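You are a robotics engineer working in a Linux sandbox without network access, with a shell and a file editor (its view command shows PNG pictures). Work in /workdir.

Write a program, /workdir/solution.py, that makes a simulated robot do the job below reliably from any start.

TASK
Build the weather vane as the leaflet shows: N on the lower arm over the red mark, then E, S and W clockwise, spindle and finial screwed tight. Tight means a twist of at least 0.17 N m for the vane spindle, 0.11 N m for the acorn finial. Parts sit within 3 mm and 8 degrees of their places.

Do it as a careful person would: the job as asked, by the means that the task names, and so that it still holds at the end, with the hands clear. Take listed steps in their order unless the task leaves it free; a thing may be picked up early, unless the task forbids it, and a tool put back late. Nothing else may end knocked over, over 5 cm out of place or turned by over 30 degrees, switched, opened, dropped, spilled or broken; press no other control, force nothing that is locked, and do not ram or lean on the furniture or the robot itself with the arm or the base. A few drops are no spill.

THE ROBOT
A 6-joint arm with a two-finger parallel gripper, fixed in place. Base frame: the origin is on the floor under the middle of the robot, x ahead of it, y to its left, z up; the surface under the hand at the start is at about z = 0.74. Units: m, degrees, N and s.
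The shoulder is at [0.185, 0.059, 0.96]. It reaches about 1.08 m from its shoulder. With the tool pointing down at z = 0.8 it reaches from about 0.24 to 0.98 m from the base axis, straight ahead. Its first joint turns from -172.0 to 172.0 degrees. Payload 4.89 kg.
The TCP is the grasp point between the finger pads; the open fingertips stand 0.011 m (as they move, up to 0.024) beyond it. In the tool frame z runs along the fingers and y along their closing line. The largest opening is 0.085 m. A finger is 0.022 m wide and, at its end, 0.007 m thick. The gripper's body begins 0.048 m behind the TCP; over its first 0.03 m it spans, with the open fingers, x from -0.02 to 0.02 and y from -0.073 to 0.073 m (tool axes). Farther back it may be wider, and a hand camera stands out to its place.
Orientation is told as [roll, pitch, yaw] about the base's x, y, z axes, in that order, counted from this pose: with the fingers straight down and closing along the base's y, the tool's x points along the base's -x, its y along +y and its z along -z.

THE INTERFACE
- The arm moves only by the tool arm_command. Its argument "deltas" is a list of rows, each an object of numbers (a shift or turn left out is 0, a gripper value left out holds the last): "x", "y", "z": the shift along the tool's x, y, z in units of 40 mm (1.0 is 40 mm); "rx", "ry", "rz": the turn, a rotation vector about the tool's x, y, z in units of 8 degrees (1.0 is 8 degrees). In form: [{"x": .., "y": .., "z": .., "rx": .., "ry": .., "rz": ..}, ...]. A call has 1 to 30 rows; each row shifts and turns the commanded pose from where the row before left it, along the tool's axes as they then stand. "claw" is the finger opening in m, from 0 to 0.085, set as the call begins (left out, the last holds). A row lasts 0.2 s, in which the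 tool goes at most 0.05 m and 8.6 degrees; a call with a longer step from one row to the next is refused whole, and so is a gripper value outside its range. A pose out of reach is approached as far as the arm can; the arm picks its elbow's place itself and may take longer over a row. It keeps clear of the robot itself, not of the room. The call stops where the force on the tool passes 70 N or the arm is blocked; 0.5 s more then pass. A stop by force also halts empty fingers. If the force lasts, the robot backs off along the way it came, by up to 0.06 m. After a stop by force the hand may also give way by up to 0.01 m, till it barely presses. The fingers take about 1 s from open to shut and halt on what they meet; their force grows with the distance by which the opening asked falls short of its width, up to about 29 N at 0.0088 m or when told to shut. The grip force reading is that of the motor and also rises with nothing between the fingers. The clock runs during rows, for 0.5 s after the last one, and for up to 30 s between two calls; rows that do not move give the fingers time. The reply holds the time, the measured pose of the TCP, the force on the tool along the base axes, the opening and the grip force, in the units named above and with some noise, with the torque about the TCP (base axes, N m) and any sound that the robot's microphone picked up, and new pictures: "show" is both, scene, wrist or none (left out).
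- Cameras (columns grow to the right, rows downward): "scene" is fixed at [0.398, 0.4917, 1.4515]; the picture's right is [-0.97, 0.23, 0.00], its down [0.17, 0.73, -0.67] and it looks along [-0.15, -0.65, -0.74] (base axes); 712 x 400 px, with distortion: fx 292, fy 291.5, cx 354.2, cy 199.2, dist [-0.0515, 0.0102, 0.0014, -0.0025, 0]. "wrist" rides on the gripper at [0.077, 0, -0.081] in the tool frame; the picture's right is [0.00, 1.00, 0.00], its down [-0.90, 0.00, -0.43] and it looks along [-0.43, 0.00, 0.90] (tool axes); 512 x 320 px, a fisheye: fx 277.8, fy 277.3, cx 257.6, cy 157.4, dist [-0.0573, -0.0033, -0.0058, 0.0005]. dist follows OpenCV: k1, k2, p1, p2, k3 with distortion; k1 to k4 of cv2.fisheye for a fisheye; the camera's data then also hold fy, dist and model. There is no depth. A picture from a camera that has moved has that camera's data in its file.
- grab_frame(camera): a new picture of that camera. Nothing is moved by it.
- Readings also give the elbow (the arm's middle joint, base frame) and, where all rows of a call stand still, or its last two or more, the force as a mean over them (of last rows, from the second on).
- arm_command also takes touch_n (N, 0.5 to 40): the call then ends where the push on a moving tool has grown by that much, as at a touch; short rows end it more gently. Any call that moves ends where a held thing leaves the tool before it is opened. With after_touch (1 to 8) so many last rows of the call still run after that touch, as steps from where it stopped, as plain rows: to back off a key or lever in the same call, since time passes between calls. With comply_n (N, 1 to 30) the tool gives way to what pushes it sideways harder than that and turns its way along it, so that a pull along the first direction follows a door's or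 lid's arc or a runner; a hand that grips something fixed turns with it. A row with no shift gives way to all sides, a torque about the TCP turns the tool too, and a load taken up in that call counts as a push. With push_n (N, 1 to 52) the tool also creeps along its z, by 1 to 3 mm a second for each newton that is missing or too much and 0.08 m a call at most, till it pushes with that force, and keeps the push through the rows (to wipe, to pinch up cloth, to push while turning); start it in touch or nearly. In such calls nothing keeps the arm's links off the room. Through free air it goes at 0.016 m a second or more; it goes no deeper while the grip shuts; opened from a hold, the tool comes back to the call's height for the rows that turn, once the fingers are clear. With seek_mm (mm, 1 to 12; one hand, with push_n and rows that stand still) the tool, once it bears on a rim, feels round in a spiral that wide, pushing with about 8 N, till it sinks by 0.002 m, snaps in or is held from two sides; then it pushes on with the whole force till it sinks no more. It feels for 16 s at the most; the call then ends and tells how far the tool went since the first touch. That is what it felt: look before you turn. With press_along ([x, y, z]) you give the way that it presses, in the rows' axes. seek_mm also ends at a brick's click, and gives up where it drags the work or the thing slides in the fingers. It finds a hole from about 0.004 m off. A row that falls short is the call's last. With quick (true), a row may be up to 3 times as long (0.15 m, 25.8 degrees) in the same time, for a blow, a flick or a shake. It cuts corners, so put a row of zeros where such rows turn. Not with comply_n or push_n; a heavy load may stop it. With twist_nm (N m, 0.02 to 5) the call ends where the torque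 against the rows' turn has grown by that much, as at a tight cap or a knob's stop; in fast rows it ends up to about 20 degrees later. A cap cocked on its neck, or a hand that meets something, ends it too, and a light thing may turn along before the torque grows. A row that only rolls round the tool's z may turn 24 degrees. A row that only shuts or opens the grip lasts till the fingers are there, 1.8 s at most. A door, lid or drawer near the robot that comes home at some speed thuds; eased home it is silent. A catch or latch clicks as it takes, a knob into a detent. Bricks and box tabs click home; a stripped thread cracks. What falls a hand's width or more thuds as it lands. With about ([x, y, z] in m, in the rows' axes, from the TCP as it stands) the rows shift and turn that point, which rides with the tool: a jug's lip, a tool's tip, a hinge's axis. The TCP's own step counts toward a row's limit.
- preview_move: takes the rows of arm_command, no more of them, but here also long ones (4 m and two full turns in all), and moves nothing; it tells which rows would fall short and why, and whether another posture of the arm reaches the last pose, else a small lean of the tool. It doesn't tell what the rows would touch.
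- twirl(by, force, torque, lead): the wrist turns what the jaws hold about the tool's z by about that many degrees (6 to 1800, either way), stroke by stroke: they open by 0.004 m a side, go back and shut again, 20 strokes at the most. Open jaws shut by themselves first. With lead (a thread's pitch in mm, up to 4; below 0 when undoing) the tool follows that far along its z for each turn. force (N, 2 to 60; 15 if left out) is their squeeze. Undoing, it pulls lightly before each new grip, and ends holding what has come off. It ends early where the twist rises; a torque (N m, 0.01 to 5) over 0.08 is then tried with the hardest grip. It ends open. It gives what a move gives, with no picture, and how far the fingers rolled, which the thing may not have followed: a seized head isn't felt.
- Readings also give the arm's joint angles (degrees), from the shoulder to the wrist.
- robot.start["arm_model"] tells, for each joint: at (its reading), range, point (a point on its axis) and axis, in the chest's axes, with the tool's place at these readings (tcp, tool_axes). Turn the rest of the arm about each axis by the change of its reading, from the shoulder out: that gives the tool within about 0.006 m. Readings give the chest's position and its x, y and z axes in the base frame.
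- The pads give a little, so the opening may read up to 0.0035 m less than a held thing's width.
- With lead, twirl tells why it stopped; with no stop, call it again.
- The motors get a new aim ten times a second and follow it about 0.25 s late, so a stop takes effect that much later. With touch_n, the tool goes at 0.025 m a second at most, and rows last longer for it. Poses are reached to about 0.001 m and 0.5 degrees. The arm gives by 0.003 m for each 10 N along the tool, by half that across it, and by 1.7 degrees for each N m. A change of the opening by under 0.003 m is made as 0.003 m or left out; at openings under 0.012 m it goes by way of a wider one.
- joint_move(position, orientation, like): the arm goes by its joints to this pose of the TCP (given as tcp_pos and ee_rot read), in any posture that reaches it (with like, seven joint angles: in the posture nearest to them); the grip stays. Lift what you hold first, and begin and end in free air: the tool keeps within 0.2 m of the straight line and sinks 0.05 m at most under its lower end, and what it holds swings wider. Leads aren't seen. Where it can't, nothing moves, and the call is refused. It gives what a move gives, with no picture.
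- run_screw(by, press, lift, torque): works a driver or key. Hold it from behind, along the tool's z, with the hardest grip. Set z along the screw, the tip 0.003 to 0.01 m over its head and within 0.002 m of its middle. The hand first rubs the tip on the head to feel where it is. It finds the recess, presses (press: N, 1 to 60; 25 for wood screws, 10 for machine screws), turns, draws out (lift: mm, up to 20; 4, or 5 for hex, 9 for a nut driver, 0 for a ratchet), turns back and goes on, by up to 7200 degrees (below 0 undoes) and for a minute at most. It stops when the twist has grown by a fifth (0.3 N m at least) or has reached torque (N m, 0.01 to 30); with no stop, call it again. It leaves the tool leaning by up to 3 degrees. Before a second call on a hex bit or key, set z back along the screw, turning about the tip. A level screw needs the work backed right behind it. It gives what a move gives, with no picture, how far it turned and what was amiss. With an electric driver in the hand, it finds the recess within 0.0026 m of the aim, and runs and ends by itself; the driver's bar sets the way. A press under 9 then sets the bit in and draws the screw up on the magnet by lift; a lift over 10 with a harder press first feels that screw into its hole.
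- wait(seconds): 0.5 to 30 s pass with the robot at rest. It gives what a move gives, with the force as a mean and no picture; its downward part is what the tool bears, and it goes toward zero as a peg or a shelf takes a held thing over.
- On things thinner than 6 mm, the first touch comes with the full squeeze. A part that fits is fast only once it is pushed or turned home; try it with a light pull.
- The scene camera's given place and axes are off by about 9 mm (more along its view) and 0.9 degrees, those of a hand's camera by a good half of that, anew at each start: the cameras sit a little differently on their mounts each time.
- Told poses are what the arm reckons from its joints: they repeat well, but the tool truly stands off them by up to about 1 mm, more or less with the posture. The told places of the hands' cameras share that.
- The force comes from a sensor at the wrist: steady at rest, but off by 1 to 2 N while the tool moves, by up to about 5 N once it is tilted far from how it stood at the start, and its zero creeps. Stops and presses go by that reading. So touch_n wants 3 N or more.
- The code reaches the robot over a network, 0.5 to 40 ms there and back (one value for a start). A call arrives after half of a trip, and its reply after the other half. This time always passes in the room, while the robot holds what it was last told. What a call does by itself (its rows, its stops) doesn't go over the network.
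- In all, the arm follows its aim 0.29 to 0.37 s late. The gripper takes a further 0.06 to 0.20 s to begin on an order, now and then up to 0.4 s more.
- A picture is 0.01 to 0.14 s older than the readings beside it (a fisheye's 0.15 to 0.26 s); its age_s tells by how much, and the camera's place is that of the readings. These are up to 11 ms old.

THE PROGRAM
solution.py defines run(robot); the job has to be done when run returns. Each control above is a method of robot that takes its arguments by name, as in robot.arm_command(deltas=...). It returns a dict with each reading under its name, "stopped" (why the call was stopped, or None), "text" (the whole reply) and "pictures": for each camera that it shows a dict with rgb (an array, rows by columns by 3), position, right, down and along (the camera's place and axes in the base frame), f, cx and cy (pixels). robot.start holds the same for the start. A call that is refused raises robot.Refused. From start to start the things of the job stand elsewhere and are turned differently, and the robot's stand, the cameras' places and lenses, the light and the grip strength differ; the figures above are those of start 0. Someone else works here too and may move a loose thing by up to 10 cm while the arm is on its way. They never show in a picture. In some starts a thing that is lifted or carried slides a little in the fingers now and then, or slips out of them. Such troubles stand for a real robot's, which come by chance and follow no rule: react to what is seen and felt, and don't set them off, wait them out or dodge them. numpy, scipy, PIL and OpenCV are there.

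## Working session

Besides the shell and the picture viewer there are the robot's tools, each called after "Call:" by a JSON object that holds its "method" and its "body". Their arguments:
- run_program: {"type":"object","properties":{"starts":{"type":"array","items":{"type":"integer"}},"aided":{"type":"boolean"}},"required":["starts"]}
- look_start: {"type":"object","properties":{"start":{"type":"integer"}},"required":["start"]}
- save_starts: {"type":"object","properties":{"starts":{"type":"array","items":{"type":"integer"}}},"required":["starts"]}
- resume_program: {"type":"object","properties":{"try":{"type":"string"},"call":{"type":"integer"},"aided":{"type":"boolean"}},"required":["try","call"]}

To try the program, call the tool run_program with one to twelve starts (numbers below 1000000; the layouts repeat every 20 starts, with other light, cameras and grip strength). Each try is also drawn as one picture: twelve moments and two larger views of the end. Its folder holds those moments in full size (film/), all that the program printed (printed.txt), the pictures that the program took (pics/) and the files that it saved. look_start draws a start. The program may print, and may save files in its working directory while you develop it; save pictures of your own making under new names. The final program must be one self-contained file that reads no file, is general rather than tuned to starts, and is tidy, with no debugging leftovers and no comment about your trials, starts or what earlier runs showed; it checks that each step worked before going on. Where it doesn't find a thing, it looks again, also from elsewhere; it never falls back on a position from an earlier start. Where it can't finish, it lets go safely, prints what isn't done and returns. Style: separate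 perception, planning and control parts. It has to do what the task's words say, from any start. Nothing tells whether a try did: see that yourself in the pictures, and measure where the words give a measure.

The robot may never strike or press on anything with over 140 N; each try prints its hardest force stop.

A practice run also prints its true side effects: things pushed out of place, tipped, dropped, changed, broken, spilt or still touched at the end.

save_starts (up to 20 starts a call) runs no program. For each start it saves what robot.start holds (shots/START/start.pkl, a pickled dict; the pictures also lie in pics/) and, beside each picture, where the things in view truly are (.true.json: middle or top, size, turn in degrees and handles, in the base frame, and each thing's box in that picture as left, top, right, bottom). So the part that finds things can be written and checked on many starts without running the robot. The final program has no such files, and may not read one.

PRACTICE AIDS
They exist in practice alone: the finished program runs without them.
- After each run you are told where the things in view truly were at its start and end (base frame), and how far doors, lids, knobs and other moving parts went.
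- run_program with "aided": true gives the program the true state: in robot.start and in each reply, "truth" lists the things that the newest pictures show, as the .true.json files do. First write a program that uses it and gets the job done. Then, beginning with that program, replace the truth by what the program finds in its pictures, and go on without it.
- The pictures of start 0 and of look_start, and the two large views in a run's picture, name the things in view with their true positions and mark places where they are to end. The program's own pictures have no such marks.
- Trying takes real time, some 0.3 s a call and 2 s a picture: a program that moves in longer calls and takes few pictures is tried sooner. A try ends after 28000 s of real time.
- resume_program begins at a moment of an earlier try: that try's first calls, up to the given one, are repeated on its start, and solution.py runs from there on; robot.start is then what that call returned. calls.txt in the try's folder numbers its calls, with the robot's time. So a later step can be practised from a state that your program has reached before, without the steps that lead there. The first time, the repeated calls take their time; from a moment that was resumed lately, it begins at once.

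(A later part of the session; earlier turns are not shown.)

View /workdir/runs/002_start4/pics/000_scene.png

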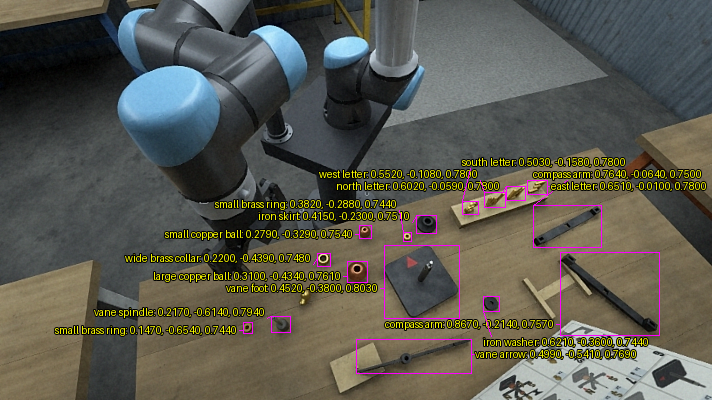

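View /workdir/pics/sheet8.png

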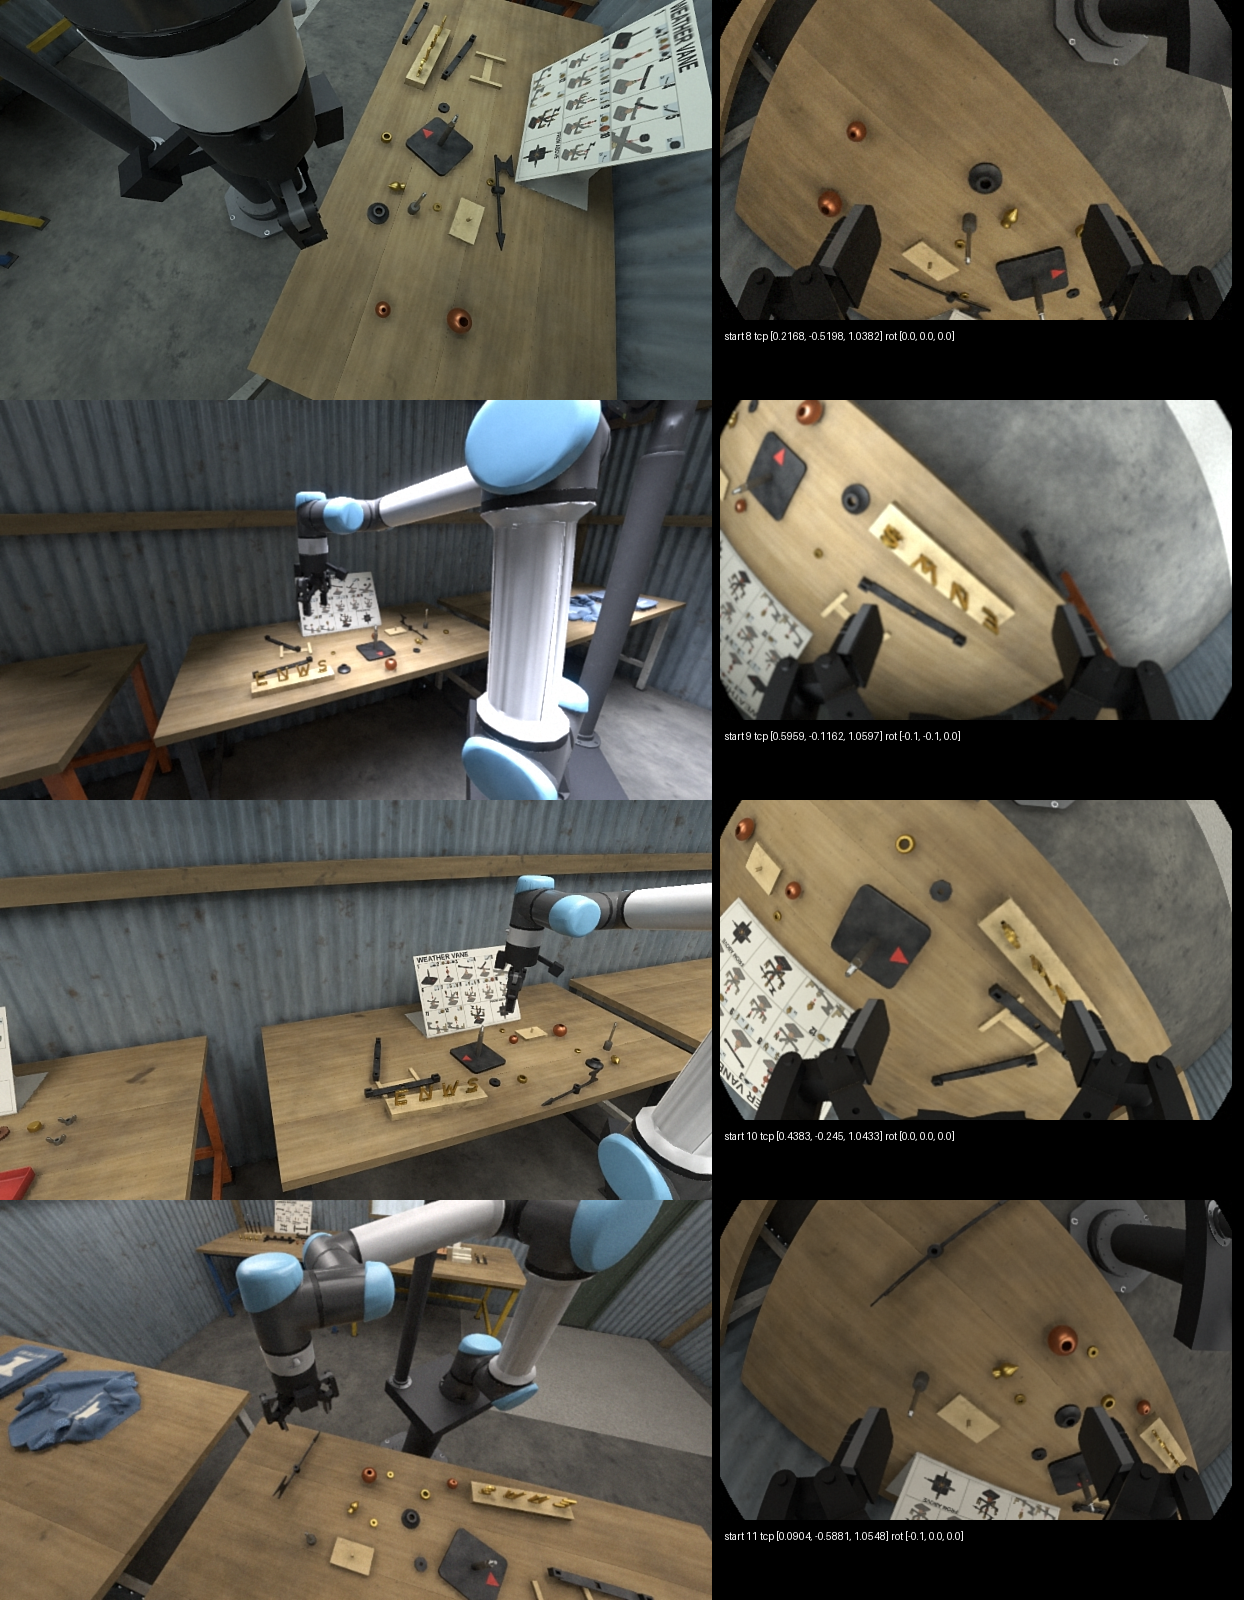

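View /workdir/pics/sheet12.png

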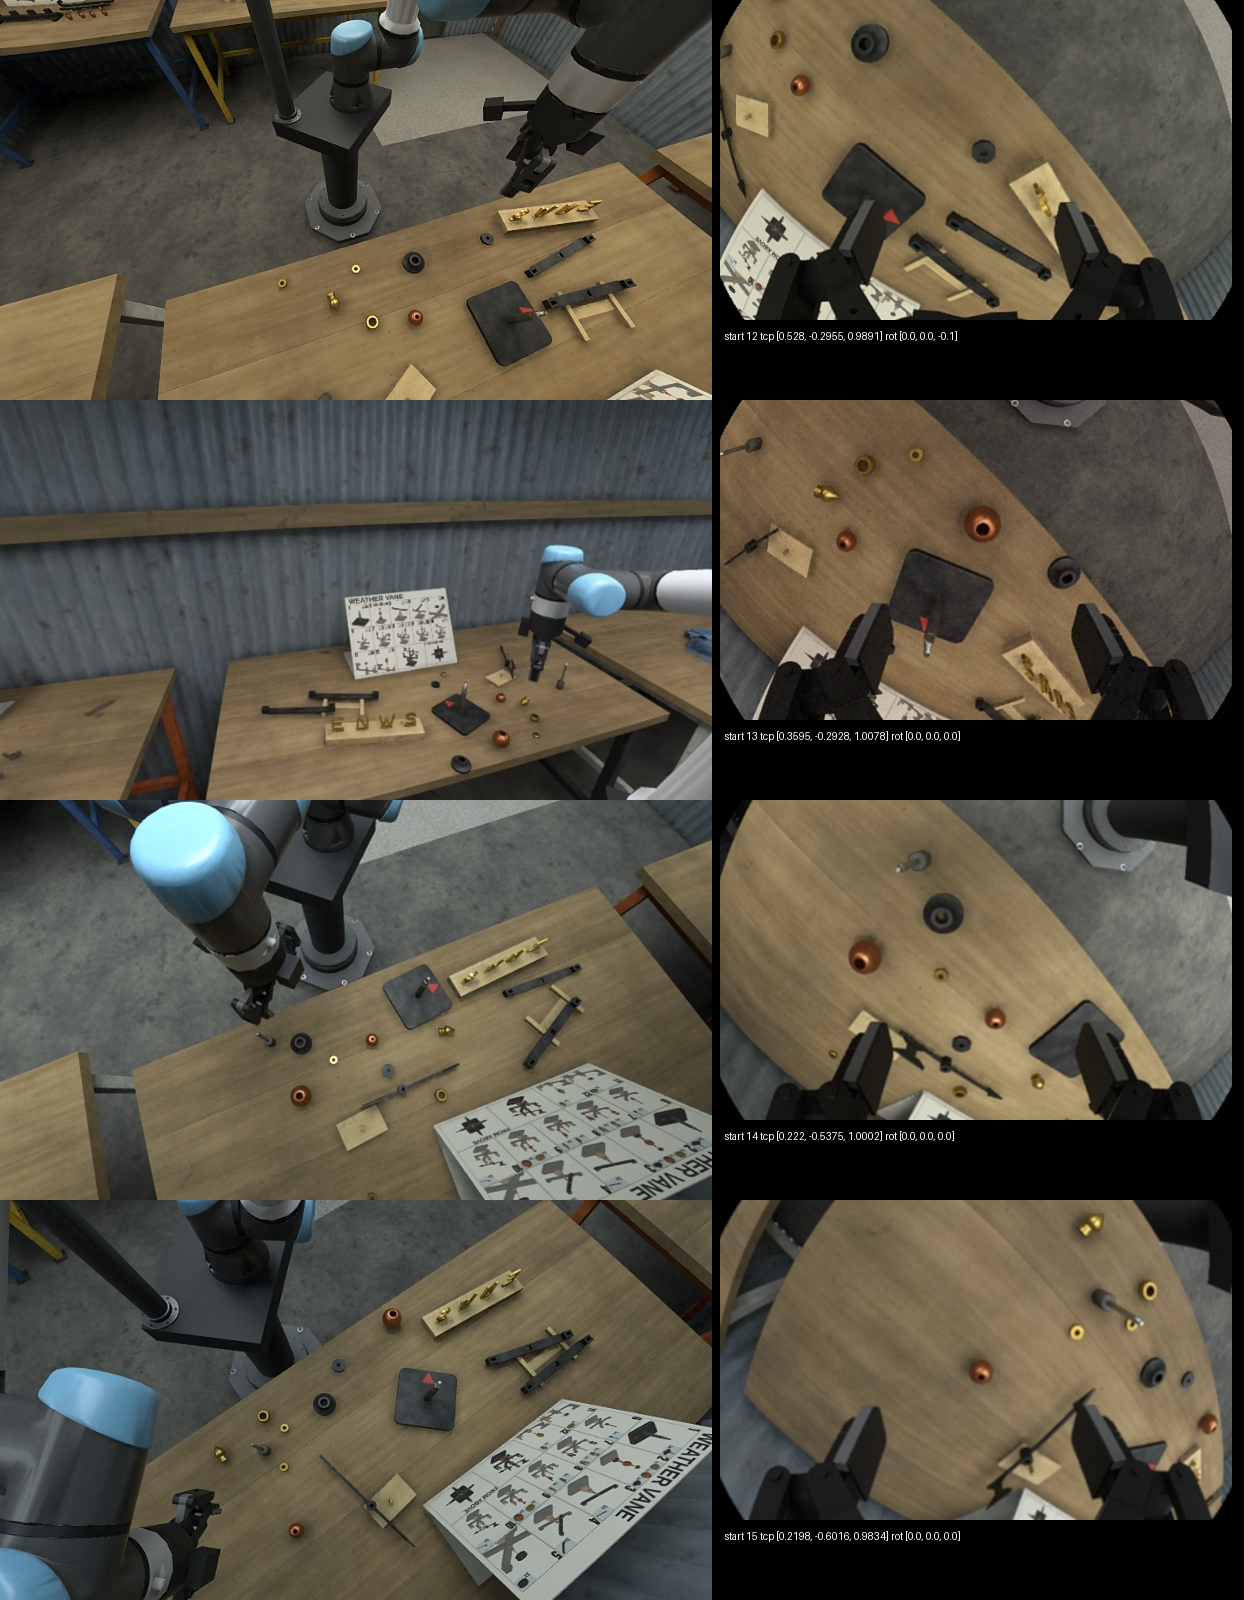

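View /workdir/pics/sheet16.png

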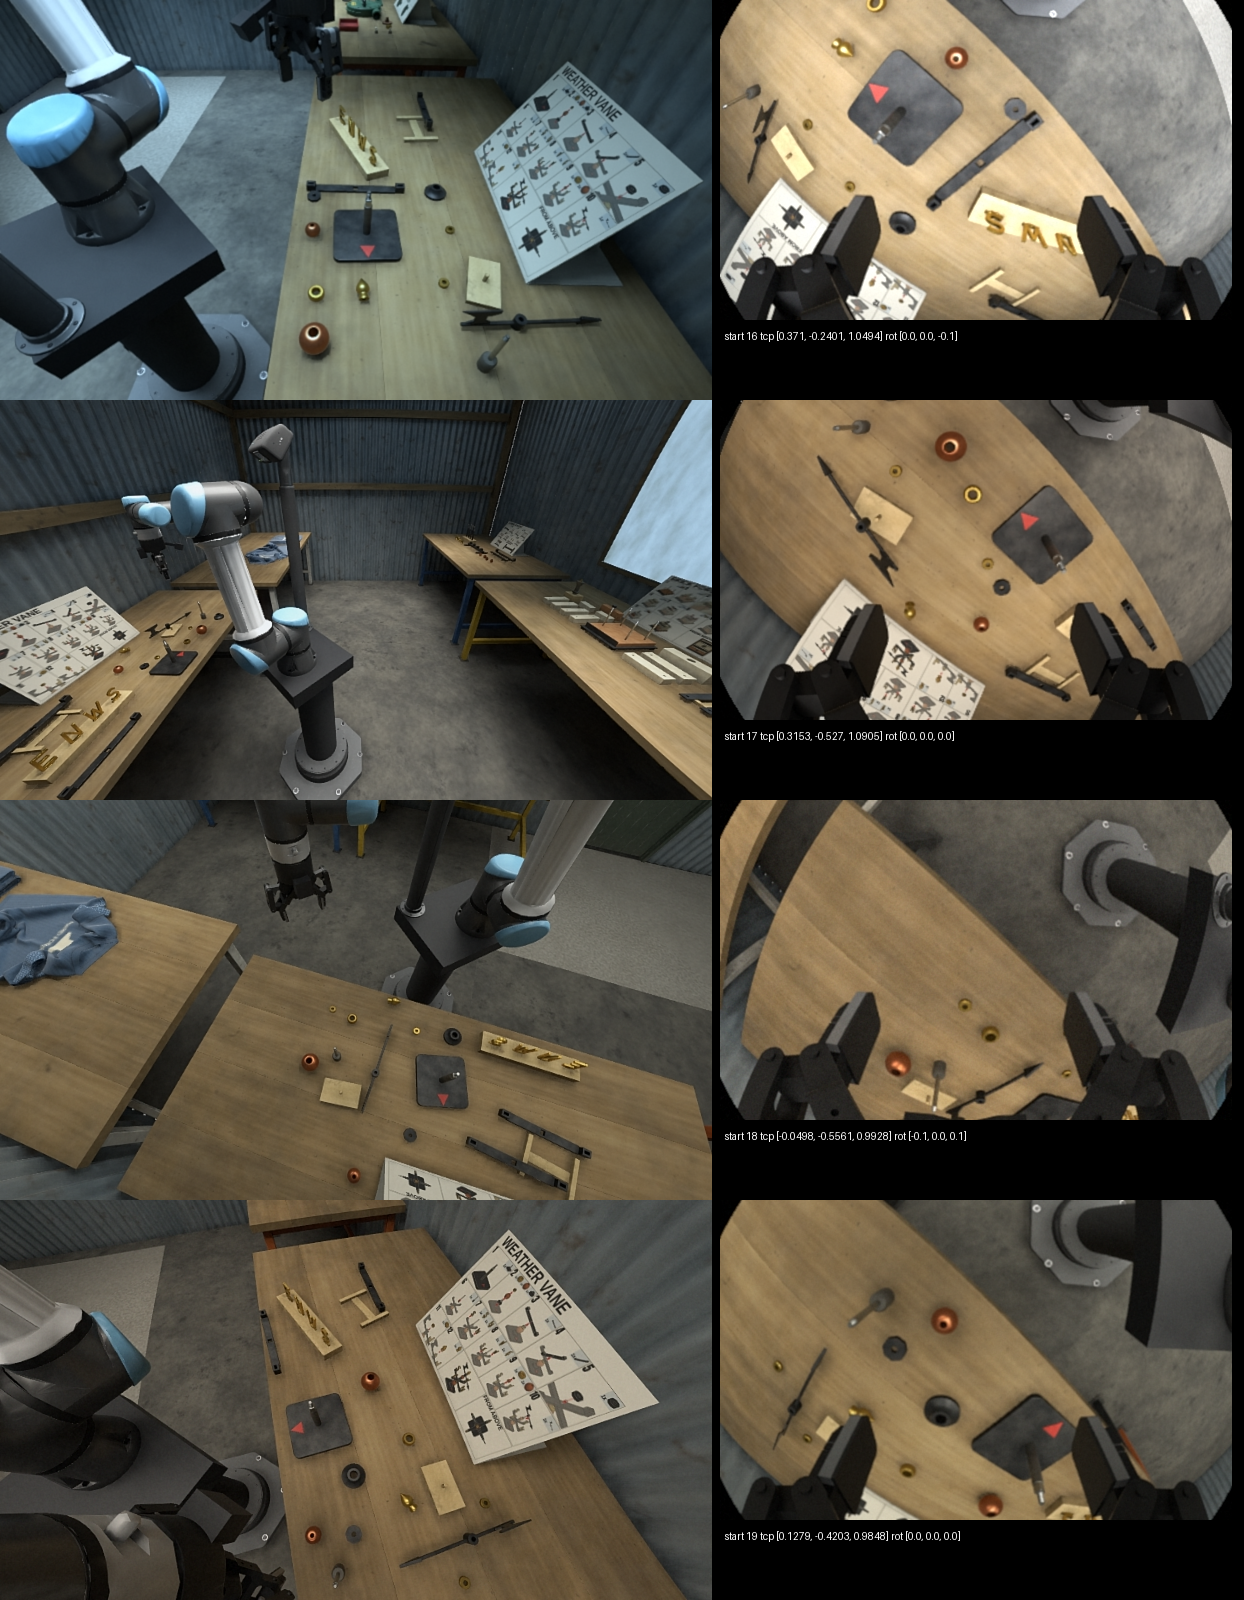

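```bash
mkdir -p /workdir/dev; cd /workdir/dev; cat > xlib.py <<'E'
import numpy as np, cv2, pickle
from scipy.spatial.transform import Rotation as Rot
R0=np.diag([-1.,1.,-1.])
def rot_of(rpy): return Rot.from_euler('xyz',rpy,degrees=True).as_matrix()@R0
def rpy_of(R): return Rot.from_matrix(R@R0).as_euler('xyz',degrees=True)
def down(yaw,tilt=0.):
    """tool down, camera looking along heading yaw; tilt>0 swings the fingers toward the heading"""
    return Rot.from_euler('z',yaw,degrees=True).as_matrix()@Rot.from_euler('y',-tilt,degrees=True).as_matrix()@R0
class Cam:
    def __init__(s,p):
        s.rgb=p.get('rgb'); s.pos=np.array(p['position'],float)
        M=np.array([p['right'],p['down'],p['along']],float); u,_,v=np.linalg.svd(M); s.R=u@v
        s.f=p['f']; s.fy=p.get('fy',p['f']); s.cx=p['cx']; s.cy=p['cy']; s.dist=np.array(p['dist'],float); s.fish=p.get('model')=='fisheye'
    def project(s,P):
        P=np.asarray(P,float); q=(P-s.pos)@s.R.T
        x,y,z=q[...,0],q[...,1],q[...,2]
        if s.fish:
            r=np.hypot(x,y)+1e-12; t=np.arctan2(r,z); t2=t*t; k=s.dist
            d=t*(1+t2*(k[0]+t2*(k[1]+t2*(k[2]+t2*k[3]))))/r; u,v=x*d,y*d
        else:
            x=x/z;y=y/z;r2=x*x+y*y;k1,k2,p1,p2,k3=s.dist
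            g=1+r2*(k1+r2*(k2+r2*k3)); u=x*g+2*p1*x*y+p2*(r2+2*x*x); v=y*g+p1*(r2+2*y*y)+2*p2*x*y
        return np.stack([u*s.f+s.cx,v*s.fy+s.cy],-1)
    def ray(s,uv):
        uv=np.asarray(uv,float); u=(uv[...,0]-s.cx)/s.f; v=(uv[...,1]-s.cy)/s.fy
        if s.fish:
            d=np.hypot(u,v)+1e-12; t=d.copy(); k=s.dist
            for _ in range(12):
                t2=t*t; t=d/(1+t2*(k[0]+t2*(k[1]+t2*(k[2]+t2*k[3]))))
            q=np.stack([u/d*np.sin(t),v/d*np.sin(t),np.cos(t)],-1)
        else:
            x,y=u.copy(),v.copy();k1,k2,p1,p2,k3=s.dist
            for _ in range(20):
                r2=x*x+y*y;g=1+r2*(k1+r2*(k2+r2*k3))
                x,y=(u-2*p1*x*y-p2*(r2+2*x*x))/g,(v-p1*(r2+2*y*y)-2*p2*x*y)/g
            q=np.stack([x,y,np.ones_like(x)],-1); q/=np.linalg.norm(q,axis=-1,keepdims=True)
        return q@s.R
    def on_z(s,uv,z):
        d=s.ray(uv); return s.pos+d*((z-s.pos[2])/d[...,2])[...,None]
def tri(cams,uvs):
    A=np.zeros((3,3));b=np.zeros(3)
    for c,uv in zip(cams,uvs):
        d=c.ray(uv);M=np.eye(3)-np.outer(d,d);A+=M;b+=M@c.pos
    return np.linalg.solve(A,b)
class Arm:
    def __init__(s,robot):
        s.r=robot; s.take(robot.start); s.sync()
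    def take(s,o):
        s.o=o; s.p=np.array(o['tcp_pos']); s.R=rot_of(o['ee_rot']); return o
    def sync(s): s.cp=s.p.copy(); s.cR=s.R.copy()
    def rows(s,p,R,step=0.045,ang=8.):
        rv=Rot.from_matrix(s.cR.T@R).as_rotvec(degrees=True); d=np.array(p)-s.cp
        n=max(1,int(np.ceil(max(np.linalg.norm(d)/step,np.linalg.norm(rv)/ang))))
        out=[];Rk=s.cR.copy();dR=Rot.from_rotvec(rv/n,degrees=True).as_matrix()
        for i in range(n):
            t=Rk.T@d/n/0.04; a=rv/n/8
            out.append(dict(x=t[0],y=t[1],z=t[2],rx=a[0],ry=a[1],rz=a[2])); Rk=Rk@dR
        return [{k:float(v) for k,v in r.items()} for r in out]
    def go(s,p,R=None,step=0.045,ang=8.,hold=0,**kw):
        R=s.cR if R is None else R
        rows=s.rows(p,R,step,ang)+[{}]*hold
        show=kw.pop('show',None)
        while rows:
            k=dict(kw)
            if len(rows)<=30 and show: k['show']=show
            o=s.take(s.r.arm_command(deltas=rows[:30],**k)); rows=rows[30:]
            if o['stopped']: s.sync(); return o
        s.cp=np.array(p,float); s.cR=R
        return o
    def look(s,cam='wrist'):
        o=s.r.grab_frame(camera=cam); return o
E
cd /workdir; python3 - <<'E'
import sys; sys.path.insert(0,'dev')
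from xlib import *
s=pickle.load(open('shots/0/start.pkl','rb'))
c=Cam(s['pictures']['scene']); w=Cam(s['pictures']['wrist'])
for uv in [(533,253),(366,386)]: print(c.on_z(np.array(uv)/2,0.74))
for uv in [(328,327),(695,567)]: print(w.on_z(np.array(uv)/2,0.74))
print(tri([c,w],[np.array((533,253))/2,np.array((328,327))/2]),tri([c,w],[np.array((366,386))/2,np.array((695,567))/2]))
print('finial',w.on_z(np.array((415,290))/2,0.75),'plate',w.on_z(np.array((345,163))/2,0.75))
br=w.on_z(np.array((328,327))/2,0.74); bl=w.on_z(np.array((695,567))/2,0.74)
e=(br-bl)/np.linalg.norm(br-bl)
for uv,b in [((215,222),bl),((435,108),br)]:
    d=c.ray(np.array(uv)/2); t=(b-c.pos)@e/(d@e); print(c.pos+t*d)
E
```

```text
[ 0.51921749 -0.61850799  0.74      ]
[ 0.80858479 -0.2890602   0.74      ]
[ 0.51025555 -0.57086872  0.74      ]
[ 0.7895913  -0.24915303  0.74      ]
[ 0.50572709 -0.56353587  0.76900408] [ 0.78599465 -0.2574634   0.75708688]
finial [ 0.47752577 -0.50175089  0.75      ] plate [ 0.39106199 -0.54200835  0.75      ]
[ 0.89364288 -0.33949779  1.03825453]
[ 0.63054588 -0.67531308  1.03281432]
```

```bash
cd /workdir; cat > dev/x1.py <<'E'
CAM=np.array([0.077,0,-0.081]); ALONG=np.array([-0.43,0,0.903])
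def view(a,target,dist,yaw,tilt,**kw):
    R=down(yaw,tilt); c=np.array(target)-R@ALONG*dist
    a.go(c-R@CAM,R,hold=2,**kw); return a.look()
def run(robot):
    a=Arm(robot)
    bl=np.array([0.786,-0.257,0.757]); br=np.array([0.506,-0.564,0.757]); up=np.array([0.115,-0.097,0.28])
    a.go(a.p+[0,0,0.05],down(-42))
    for v,tilt in ((0.72,36),(0.42,30),(0.14,10)):
        for u in (0.14,0.38,0.62,0.86)[::(1 if v!=0.42 else -1)]:
            o=view(a,bl+u*(br-bl)+v*up,0.165 if v>0.2 else 0.18,-42,tilt)
            print(a.p-a.cp,a.o['stopped'])
    print(o['text']); print(a.o['text']); print(o.keys())
E
cat dev/xlib.py dev/x1.py > solution.py
```

```text
(no output)
```

Call:
{"method": "run_program", "body": {"starts": [0], "aided": true}}

```text
start 0: the program ran to its end; ended at 24 s after 25 calls; force stops 0; side effects: none; picture: runs/003_start0/film.png
truly, at the start (base frame, m): vane foot middle [0.476, -0.251, 0.803], turned -139.0 degrees; iron skirt middle [0.249, -0.338, 0.751], turned 15.0 degrees; large copper ball middle [0.328, -0.498, 0.761], turned -116.0 degrees; wide brass collar middle [0.387, -0.383, 0.748], turned 176.0 degrees; compass arm middle [0.729, -0.095, 0.762], turned -147.0 degrees; compass arm middle [0.615, -0.332, 0.75], turned 33.0 degrees; iron washer middle [0.191, -0.686, 0.744], turned 26.0 degrees; small copper ball middle [0.373, -0.171, 0.754], turned -55.0 degrees; small brass ring middle [0.279, -0.234, 0.744], turned -28.0 degrees; vane arrow middle [0.179, -0.707, 0.776], turned -116.0 degrees; small brass ring middle [0.527, -0.349, 0.744], turned -125.0 degrees; east letter middle [0.696, 0.044, 0.78], turned -126.0 degrees; north letter middle [0.655, -0.013, 0.78], turned -126.0 degrees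; west letter middle [0.614, -0.069, 0.78], turned -126.0 degrees; south letter middle [0.573, -0.126, 0.78], turned -126.0 degrees; vane spindle middle [0.149, -0.561, 0.794], turned -156.0 degrees
truly, at the end (base frame, m): vane foot middle [0.476, -0.251, 0.803], turned -139.0 degrees; iron skirt middle [0.249, -0.338, 0.751], turned 15.0 degrees; large copper ball middle [0.328, -0.498, 0.761], turned -116.0 degrees; wide brass collar middle [0.387, -0.383, 0.748], turned 176.0 degrees; compass arm middle [0.729, -0.095, 0.762], turned -147.0 degrees; compass arm middle [0.615, -0.332, 0.75], turned 33.0 degrees; small copper ball middle [0.373, -0.171, 0.754], turned -55.0 degrees; small brass ring middle [0.279, -0.234, 0.744], turned -28.0 degrees; vane arrow middle [0.179, -0.707, 0.776], turned -116.0 degrees; small brass ring middle [0.527, -0.349, 0.744], turned -125.0 degrees; east letter middle [0.696, 0.044, 0.78], turned -126.0 degrees; north letter middle [0.655, -0.013, 0.78], turned -126.0 degrees; west letter middle [0.614, -0.069, 0.78], turned -126.0 degrees; south letter middle [0.573, -0.126, 0.78], turned -126.0 degrees; vane spindle middle [0.149, -0.561, 0.794], turned -156.0 degrees; acorn finial middle [0.485, -0.497, 0.752], turned -151.0 degrees
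[ 6.35050278e-05  4.52314664e-04 -2.65211309e-04] None
[ 2.63505028e-04  3.23146644e-05 -6.52113089e-05] None
[ 0.00016351  0.00041231 -0.00026521] None
[ 1.63505028e-04  9.23146644e-05 -6.52113089e-05] None
[-2.86066960e-05  3.17111037e-04 -4.10397330e-04] None
[ 0.00027139  0.00053711 -0.0005104 ] None
[ 7.13933040e-05  5.57111037e-04 -9.10397330e-04] None
[ 3.71393304e-04  7.71110368e-05 -4.10397330e-04] None
[-0.00038487  0.00052201 -0.00023176] None
[ 1.51319361e-05 -1.97988535e-04 -3.31764910e-04] None
[ 0.00041513  0.00028201 -0.00083176] None
[ 5.15131936e-04  6.20114652e-05 -5.31764910e-04] None
taken
clock: 23.5
tcp_pos: [0.551, -0.5248, 0.8759]
ee_rot: [-0.1, -9.9, -42.1]
contact_force: [-0.3, 0.1, 0.0]
mean force: [-0.67, -0.38, 0.42]
ft_torque: [0.0, -0.05, 0.01]
width: 0.0851
grasp_force: 0.1
joint angles: [-58.6, 33.9, 0.0, 89.3, 132.7, 87.3, -16.3]
elbow: [0.1899, -0.199, 1.313]
joints allow a turn about the tool's z of: [190.0, -150.0]
chest position: [-0.0001, 0.0001, 0.9601]
chest axes: [[1.0, 0.0, 0.0], [0.0, 1.0, 0.0], [0.0, 0.0, 1.0]]
dict_keys(['stopped', 'text', 'taken', 'truth', 'pictures'])
```

```bash
cd /workdir; ls runs/003_start0 runs/003_start0/pics; cat runs/003_start0/calls.txt | head; cat > dev/leaf.py <<'E'
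import sys,glob,json; sys.path.insert(0,'/workdir/dev')
from xlib import *
def load(f):
    p=json.load(open(f[:-4]+'.json')); p['rgb']=cv2.imread(f)[...,::-1].copy(); return Cam(p)
if __name__=='__main__':
    fs=sorted(glob.glob('runs/003_start0/pics/*wrist.png'))[-12:]
    ims=[cv2.imread(f) for f in fs]
    for r in range(3):
        row=ims[4*r:4*r+4][::(1 if r!=1 else -1)]
        im=np.vstack([np.hstack(row[:2]),np.hstack(row[2:])])
        cv2.imwrite(f'pics/leaf{r}.png',cv2.resize(im,None,fx=1.6,fy=1.6,interpolation=cv2.INTER_CUBIC))
E
python3 dev/leaf.py
```

```text
runs/003_start0:
calls.txt
film
film.png
pics
printed.txt
solution.py

runs/003_start0/pics:
000_scene.json
000_scene.png
000_wrist.json
000_wrist.png
003_wrist.json
003_wrist.png
006_wrist.json
006_wrist.png
008_wrist.json
008_wrist.png
010_wrist.json
010_wrist.png
012_wrist.json
012_wrist.png
015_wrist.json
015_wrist.png
017_wrist.json
017_wrist.png
020_wrist.json
020_wrist.png
022_wrist.json
022_wrist.png
024_wrist.json
024_wrist.png
027_wrist.json
027_wrist.png
029_wrist.json
029_wrist.png
1 1.9 s arm_command
2 4.8 s arm_command
3 4.8 s grab_frame
4 6.5 s arm_command
5 6.5 s grab_frame
6 8.2 s arm_command
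7 8.2 s grab_frame
8 9.9 s arm_command
9 10.0 s grab_frame
10 11.5 s arm_command
```

View /workdir/pics/leaf0.png

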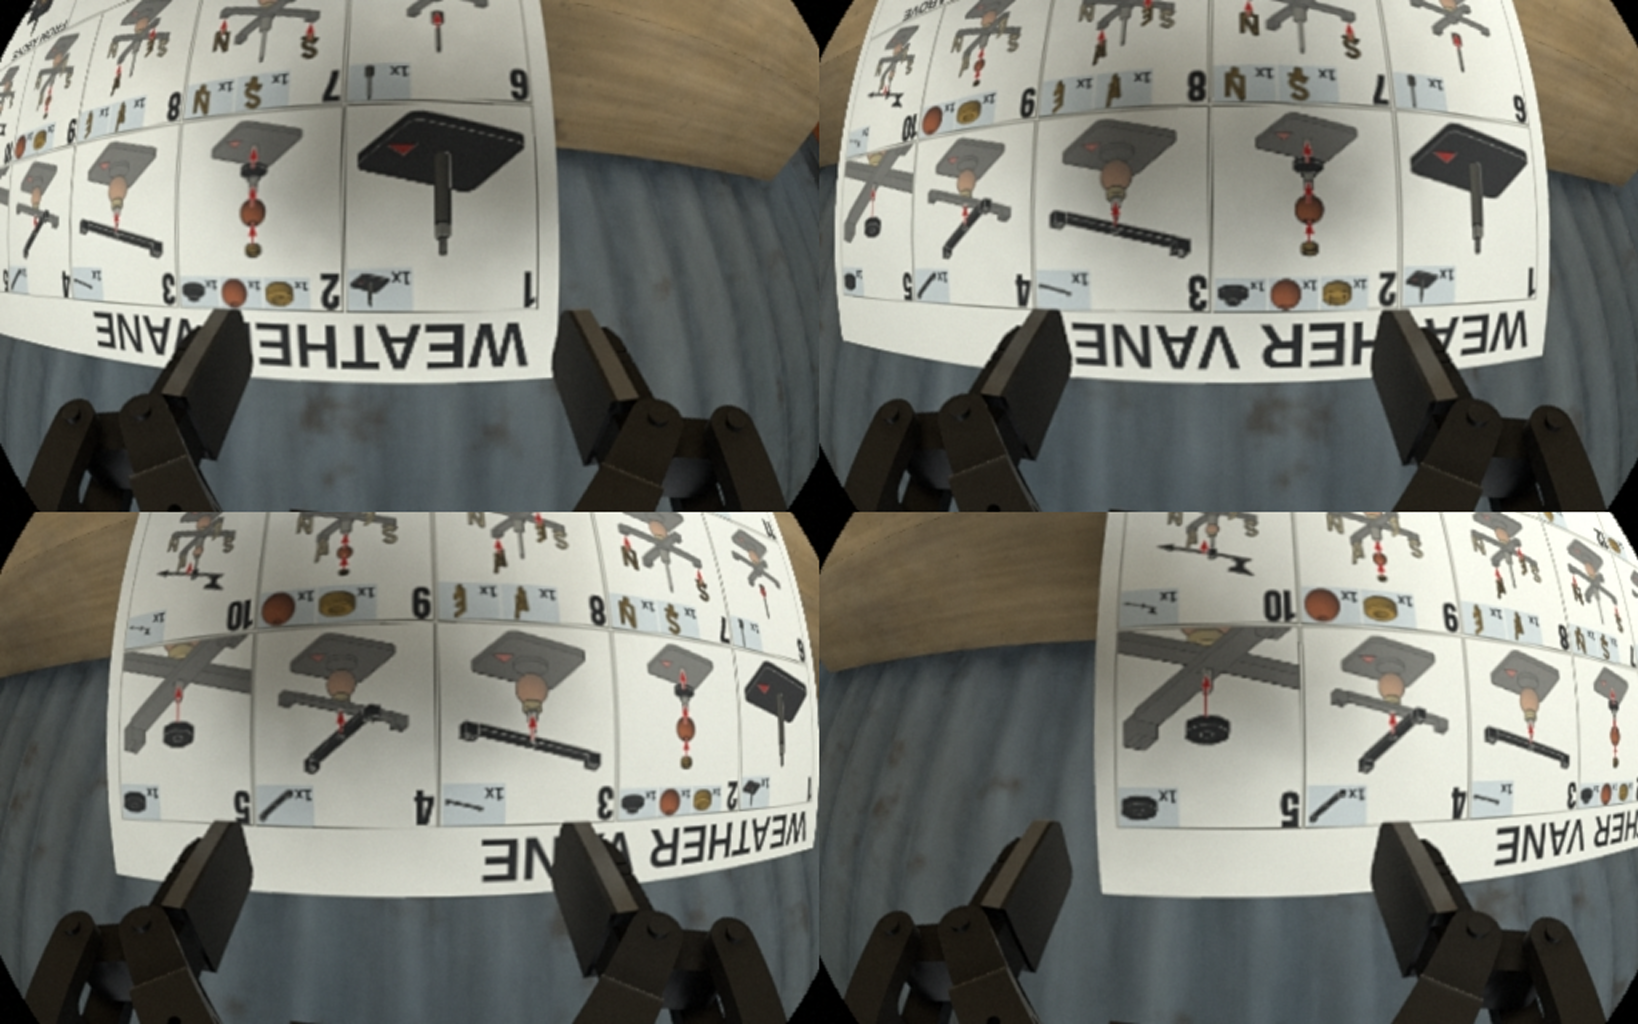

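```bash
cd /workdir; cat > dev/leaf2.py <<'E'
from leaf import *
fs=sorted(glob.glob('/workdir/runs/003_start0/pics/*wrist.png'))[-12:]
C=[load(f) for f in fs]
def px(x,y,i): return np.array([x/1.6-512*(i%2),y/1.6-320*(i//2)])
tl=tri([C[0],C[1]],[px(537,308,0),px(1537,297,1)])
tr=tri([C[2],C[3]],[px(121,817,2),px(1117,828,3)])
m=tri([C[0],C[1]],[px(345,108,0),px(1396,113,1)])
print(tl,tr,m)
ex=(tr-tl)/np.linalg.norm(tr-tl); ey=m-tl; ey-=ex*(ey@ex); ey/=np.linalg.norm(ey)
s=0.00022
U,V=np.meshgrid(np.arange(-0.005,0.41,s),np.arange(-0.03,0.27,s))
P=tl+U[...,None]*ex+V[...,None]*ey
best=np.full(U.shape,-1e9);out=np.zeros(U.shape+(3,),np.uint8)
for c in C:
    uv=c.project(P).astype(np.float32)
    im=cv2.remap(c.rgb,uv[...,0],uv[...,1],cv2.INTER_LANCZOS4)
    sc=-np.linalg.norm(P-c.pos,axis=-1)-0.0003*np.hypot(uv[...,0]-256,uv[...,1]-130)
    sc[(uv[...,1]<2)|((uv[...,1]>190)&(abs(uv[...,0]-257)>90))|(uv[...,1]>280)]=-1e8
    k=sc>best; out[k]=im[k]; best[k]=sc[k]
cv2.imwrite('/workdir/pics/leafm.png',out[...,::-1])
E
cd dev; python3 leaf2.py
```

```text
[ 0.87848087 -0.34427556  0.97419125] [ 0.61859339 -0.64929389  0.97324071] [ 0.79673356 -0.37730338  0.9003935 ]
```

View /workdir/pics/leafm.png

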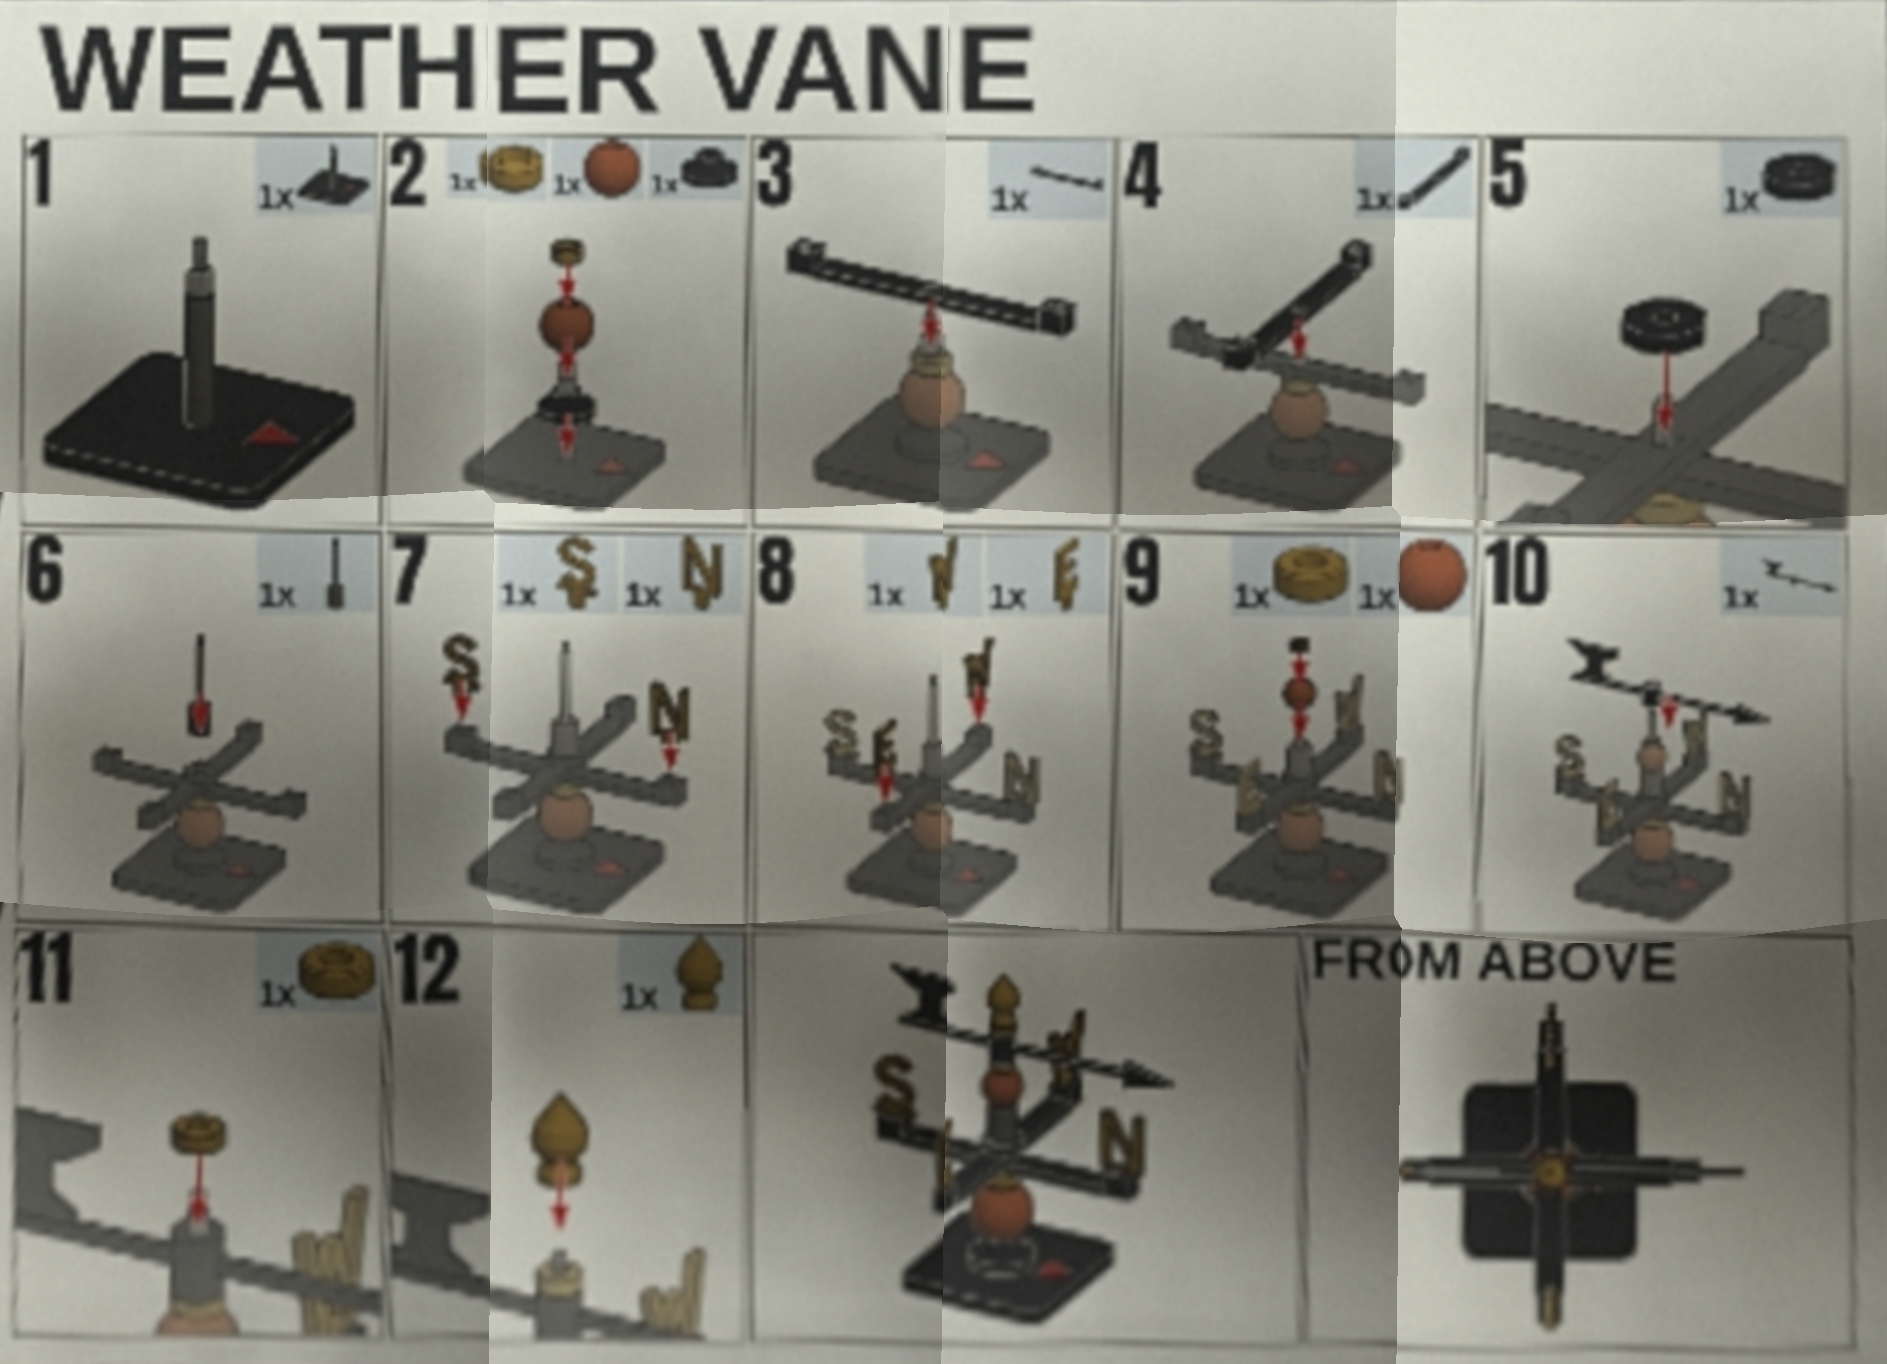

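```bash
cd /workdir; python3 - <<'E'
import json,collections,numpy as np
D=collections.defaultdict(list)
for i in range(20):
    seen={}
    for c in ['scene','wrist']:
        for t in json.load(open(f'shots/{i}/pics/000_{c}.true.json'))['things']:
            seen[(t['name'],tuple(t['centre']))]=t
    for t in seen.values():
        x,y=t['centre'][:2]; a=np.radians(-45)
        D[t['name']].append((x*np.cos(a)+y*np.sin(a),-x*np.sin(a)+y*np.cos(a),np.hypot(x-.06,y),np.degrees(np.arctan2(y,x-.06))))
for n,l in D.items():
    l=np.array(l); print(f'{n:20s}',l.min(0).round(2),l.max(0).round(2))
E
cat > dev/x2.py <<'E'
CAM=np.array([0.077,0,-0.081]); ALONG=np.array([-0.43,0,0.903])
def view(a,target,dist,yaw,tilt,up=0.,**kw):
    R=down(yaw,tilt); d=Rot.from_euler('y',up,degrees=True).as_matrix()@ALONG; c=np.array(target)-R@d*dist
    p=c-R@CAM
    a.go(p,R,hold=3,**kw); o=a.look(); LOG.append(dict(tag=TAG[0],pic=o['pictures']['wrist'],o={k:v for k,v in a.o.items() if k not in('pictures','truth')},cp=a.cp,cR=a.cR)); return o
LOG=[];TAG=['']
def run(robot):
    a=Arm(robot); T={}
    for t in robot.start['truth']: T.setdefault(t['name'],[]).append(t)
    print(robot.start['truth'][0])
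    a.go([a.p[0],a.p[1],1.06],down(-45))
    f=np.array(T['vane foot'][0]['centre']); f[2]=0.75
    TAG[0]='cal'
    for yaw,tilt,d in ((-45,-10,0.36),(0,-10,0.36),(45,-10,0.36),(90,-20,0.36),(45,10,0.4),(-45,10,0.38),(-45,-25,0.28),(-90,-10,0.34),(-135,-10,0.34),(-180,-20,0.36),(-135,10,0.4)):
        view(a,f,d,yaw,tilt); print(a.p-a.cp)
    def up():
        a.go([a.p[0],a.p[1],0.98])
    def over(c,yaw): 
        up(); a.go([c[0],c[1],0.98],down(yaw))
    def shots(tag,c,specs):
        TAG[0]=tag
        for d,yaw,tilt in specs:
            R=down(yaw,tilt); p=np.array(c)-R@ALONG*d-R@CAM
            up(); a.go([p[0],p[1],0.98],R); view(a,c,d,yaw,tilt); print(tag,a.o['stopped'],(a.p-a.cp).round(4))
    shots('foot',f+[0,0,0.085],[(0.16,-37,45),(0.16,-82,45),(0.18,-37,-25)])
    for n in ['iron skirt','large copper ball','wide brass collar','iron washer','small copper ball','small brass ring']:
        c=T[n][0]['centre']; shots(n,c,[(0.155,-90,-25),(0.17,-45,30)])
    c=np.array(T['vane spindle'][0]['centre']); shots('spindle',c,[(0.17,-60,45),(0.2,-90,-25)])
    t=T['vane arrow'][0]; shots('arrow',t['centre'],[(0.18,t['yaw']-90,-25),(0.18,t['yaw']-90,30)])
    t=T['compass arm'][0]; y=(t['yaw']+180)%180-90-(180 if (t['yaw']+180)%180-90>45 else 0); shots('arm',t['centre'],[(0.16,y,-25),(0.17,y,20)])
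    t=T['north letter'][0]; shots('letters',t['centre'],[(0.16,t['yaw']+90,40),(0.17,t['yaw']+90,-25)])
    t=T['west letter'][0]; shots('letters',t['centre'],[(0.16,t['yaw']+90,40),(0.17,t['yaw']+180,0)])
    shots('finial',[0.245,-0.525,0.752],[(0.16,-45,-25),(0.17,-45,20)])
    up()
    pickle.dump(LOG,open('log.pkl','wb'))
E
cat dev/xlib.py dev/x2.py > solution.py
python3 - <<'E'
import sys; sys.path.insert(0,'/workdir/dev')
from xlib import *
s=pickle.load(open('/workdir/shots/4/start.pkl','rb'))
print(Cam(s['pictures']['wrist']).on_z(np.array([979-720,138.]),0.752))
E
```

```text
vane foot            [  0.49  -0.     0.44 -49.64] [  0.8    0.21   0.77 -28.87]
iron skirt           [  0.42  -0.36   0.39 -82.22] [  0.71   0.22   0.68 -21.61]
large copper ball    [  0.38  -0.34   0.4  -76.9 ] [  0.84   0.26   0.86 -12.72]
wide brass collar    [  0.4   -0.38   0.39 -78.26] [  0.82   0.2    0.82 -31.97]
compass arm          [  0.4    0.19   0.44 -30.89] [0.95 0.61 0.97 4.55]
iron washer          [  0.4   -0.35   0.36 -79.19] [  0.83   0.31   0.85 -19.57]
small copper ball    [  0.38  -0.3    0.36 -78.59] [  0.87   0.14   0.84 -28.65]
small brass ring     [  0.36  -0.37   0.32 -84.41] [  0.95   0.23   0.94 -22.62]
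vane arrow           [  0.41  -0.43   0.39 -93.16] [  0.96   0.05   0.94 -44.2 ]
east letter          [  0.39   0.34   0.46 -14.13] [0.65 0.61 0.82 4.59]
north letter         [  0.4    0.27   0.42 -19.35] [0.65 0.55 0.79 0.93]
west letter          [  0.41   0.2    0.39 -24.91] [ 0.67  0.48  0.77 -3.35]
south letter         [  0.41   0.13   0.38 -31.72] [ 0.7   0.41  0.75 -8.62]
vane spindle         [  0.46  -0.39   0.47 -85.46] [  0.85  -0.07   0.88 -55.07]
[ 0.236808   -0.53473709  0.752     ]
```

```bash
cd /workdir; sed -i 's/\[0.245,-0.525,0.752\]/[0.237,-0.535,0.752]/' dev/x2.py; cat dev/xlib.py dev/x2.py > solution.py
```

```text
(no output)
```

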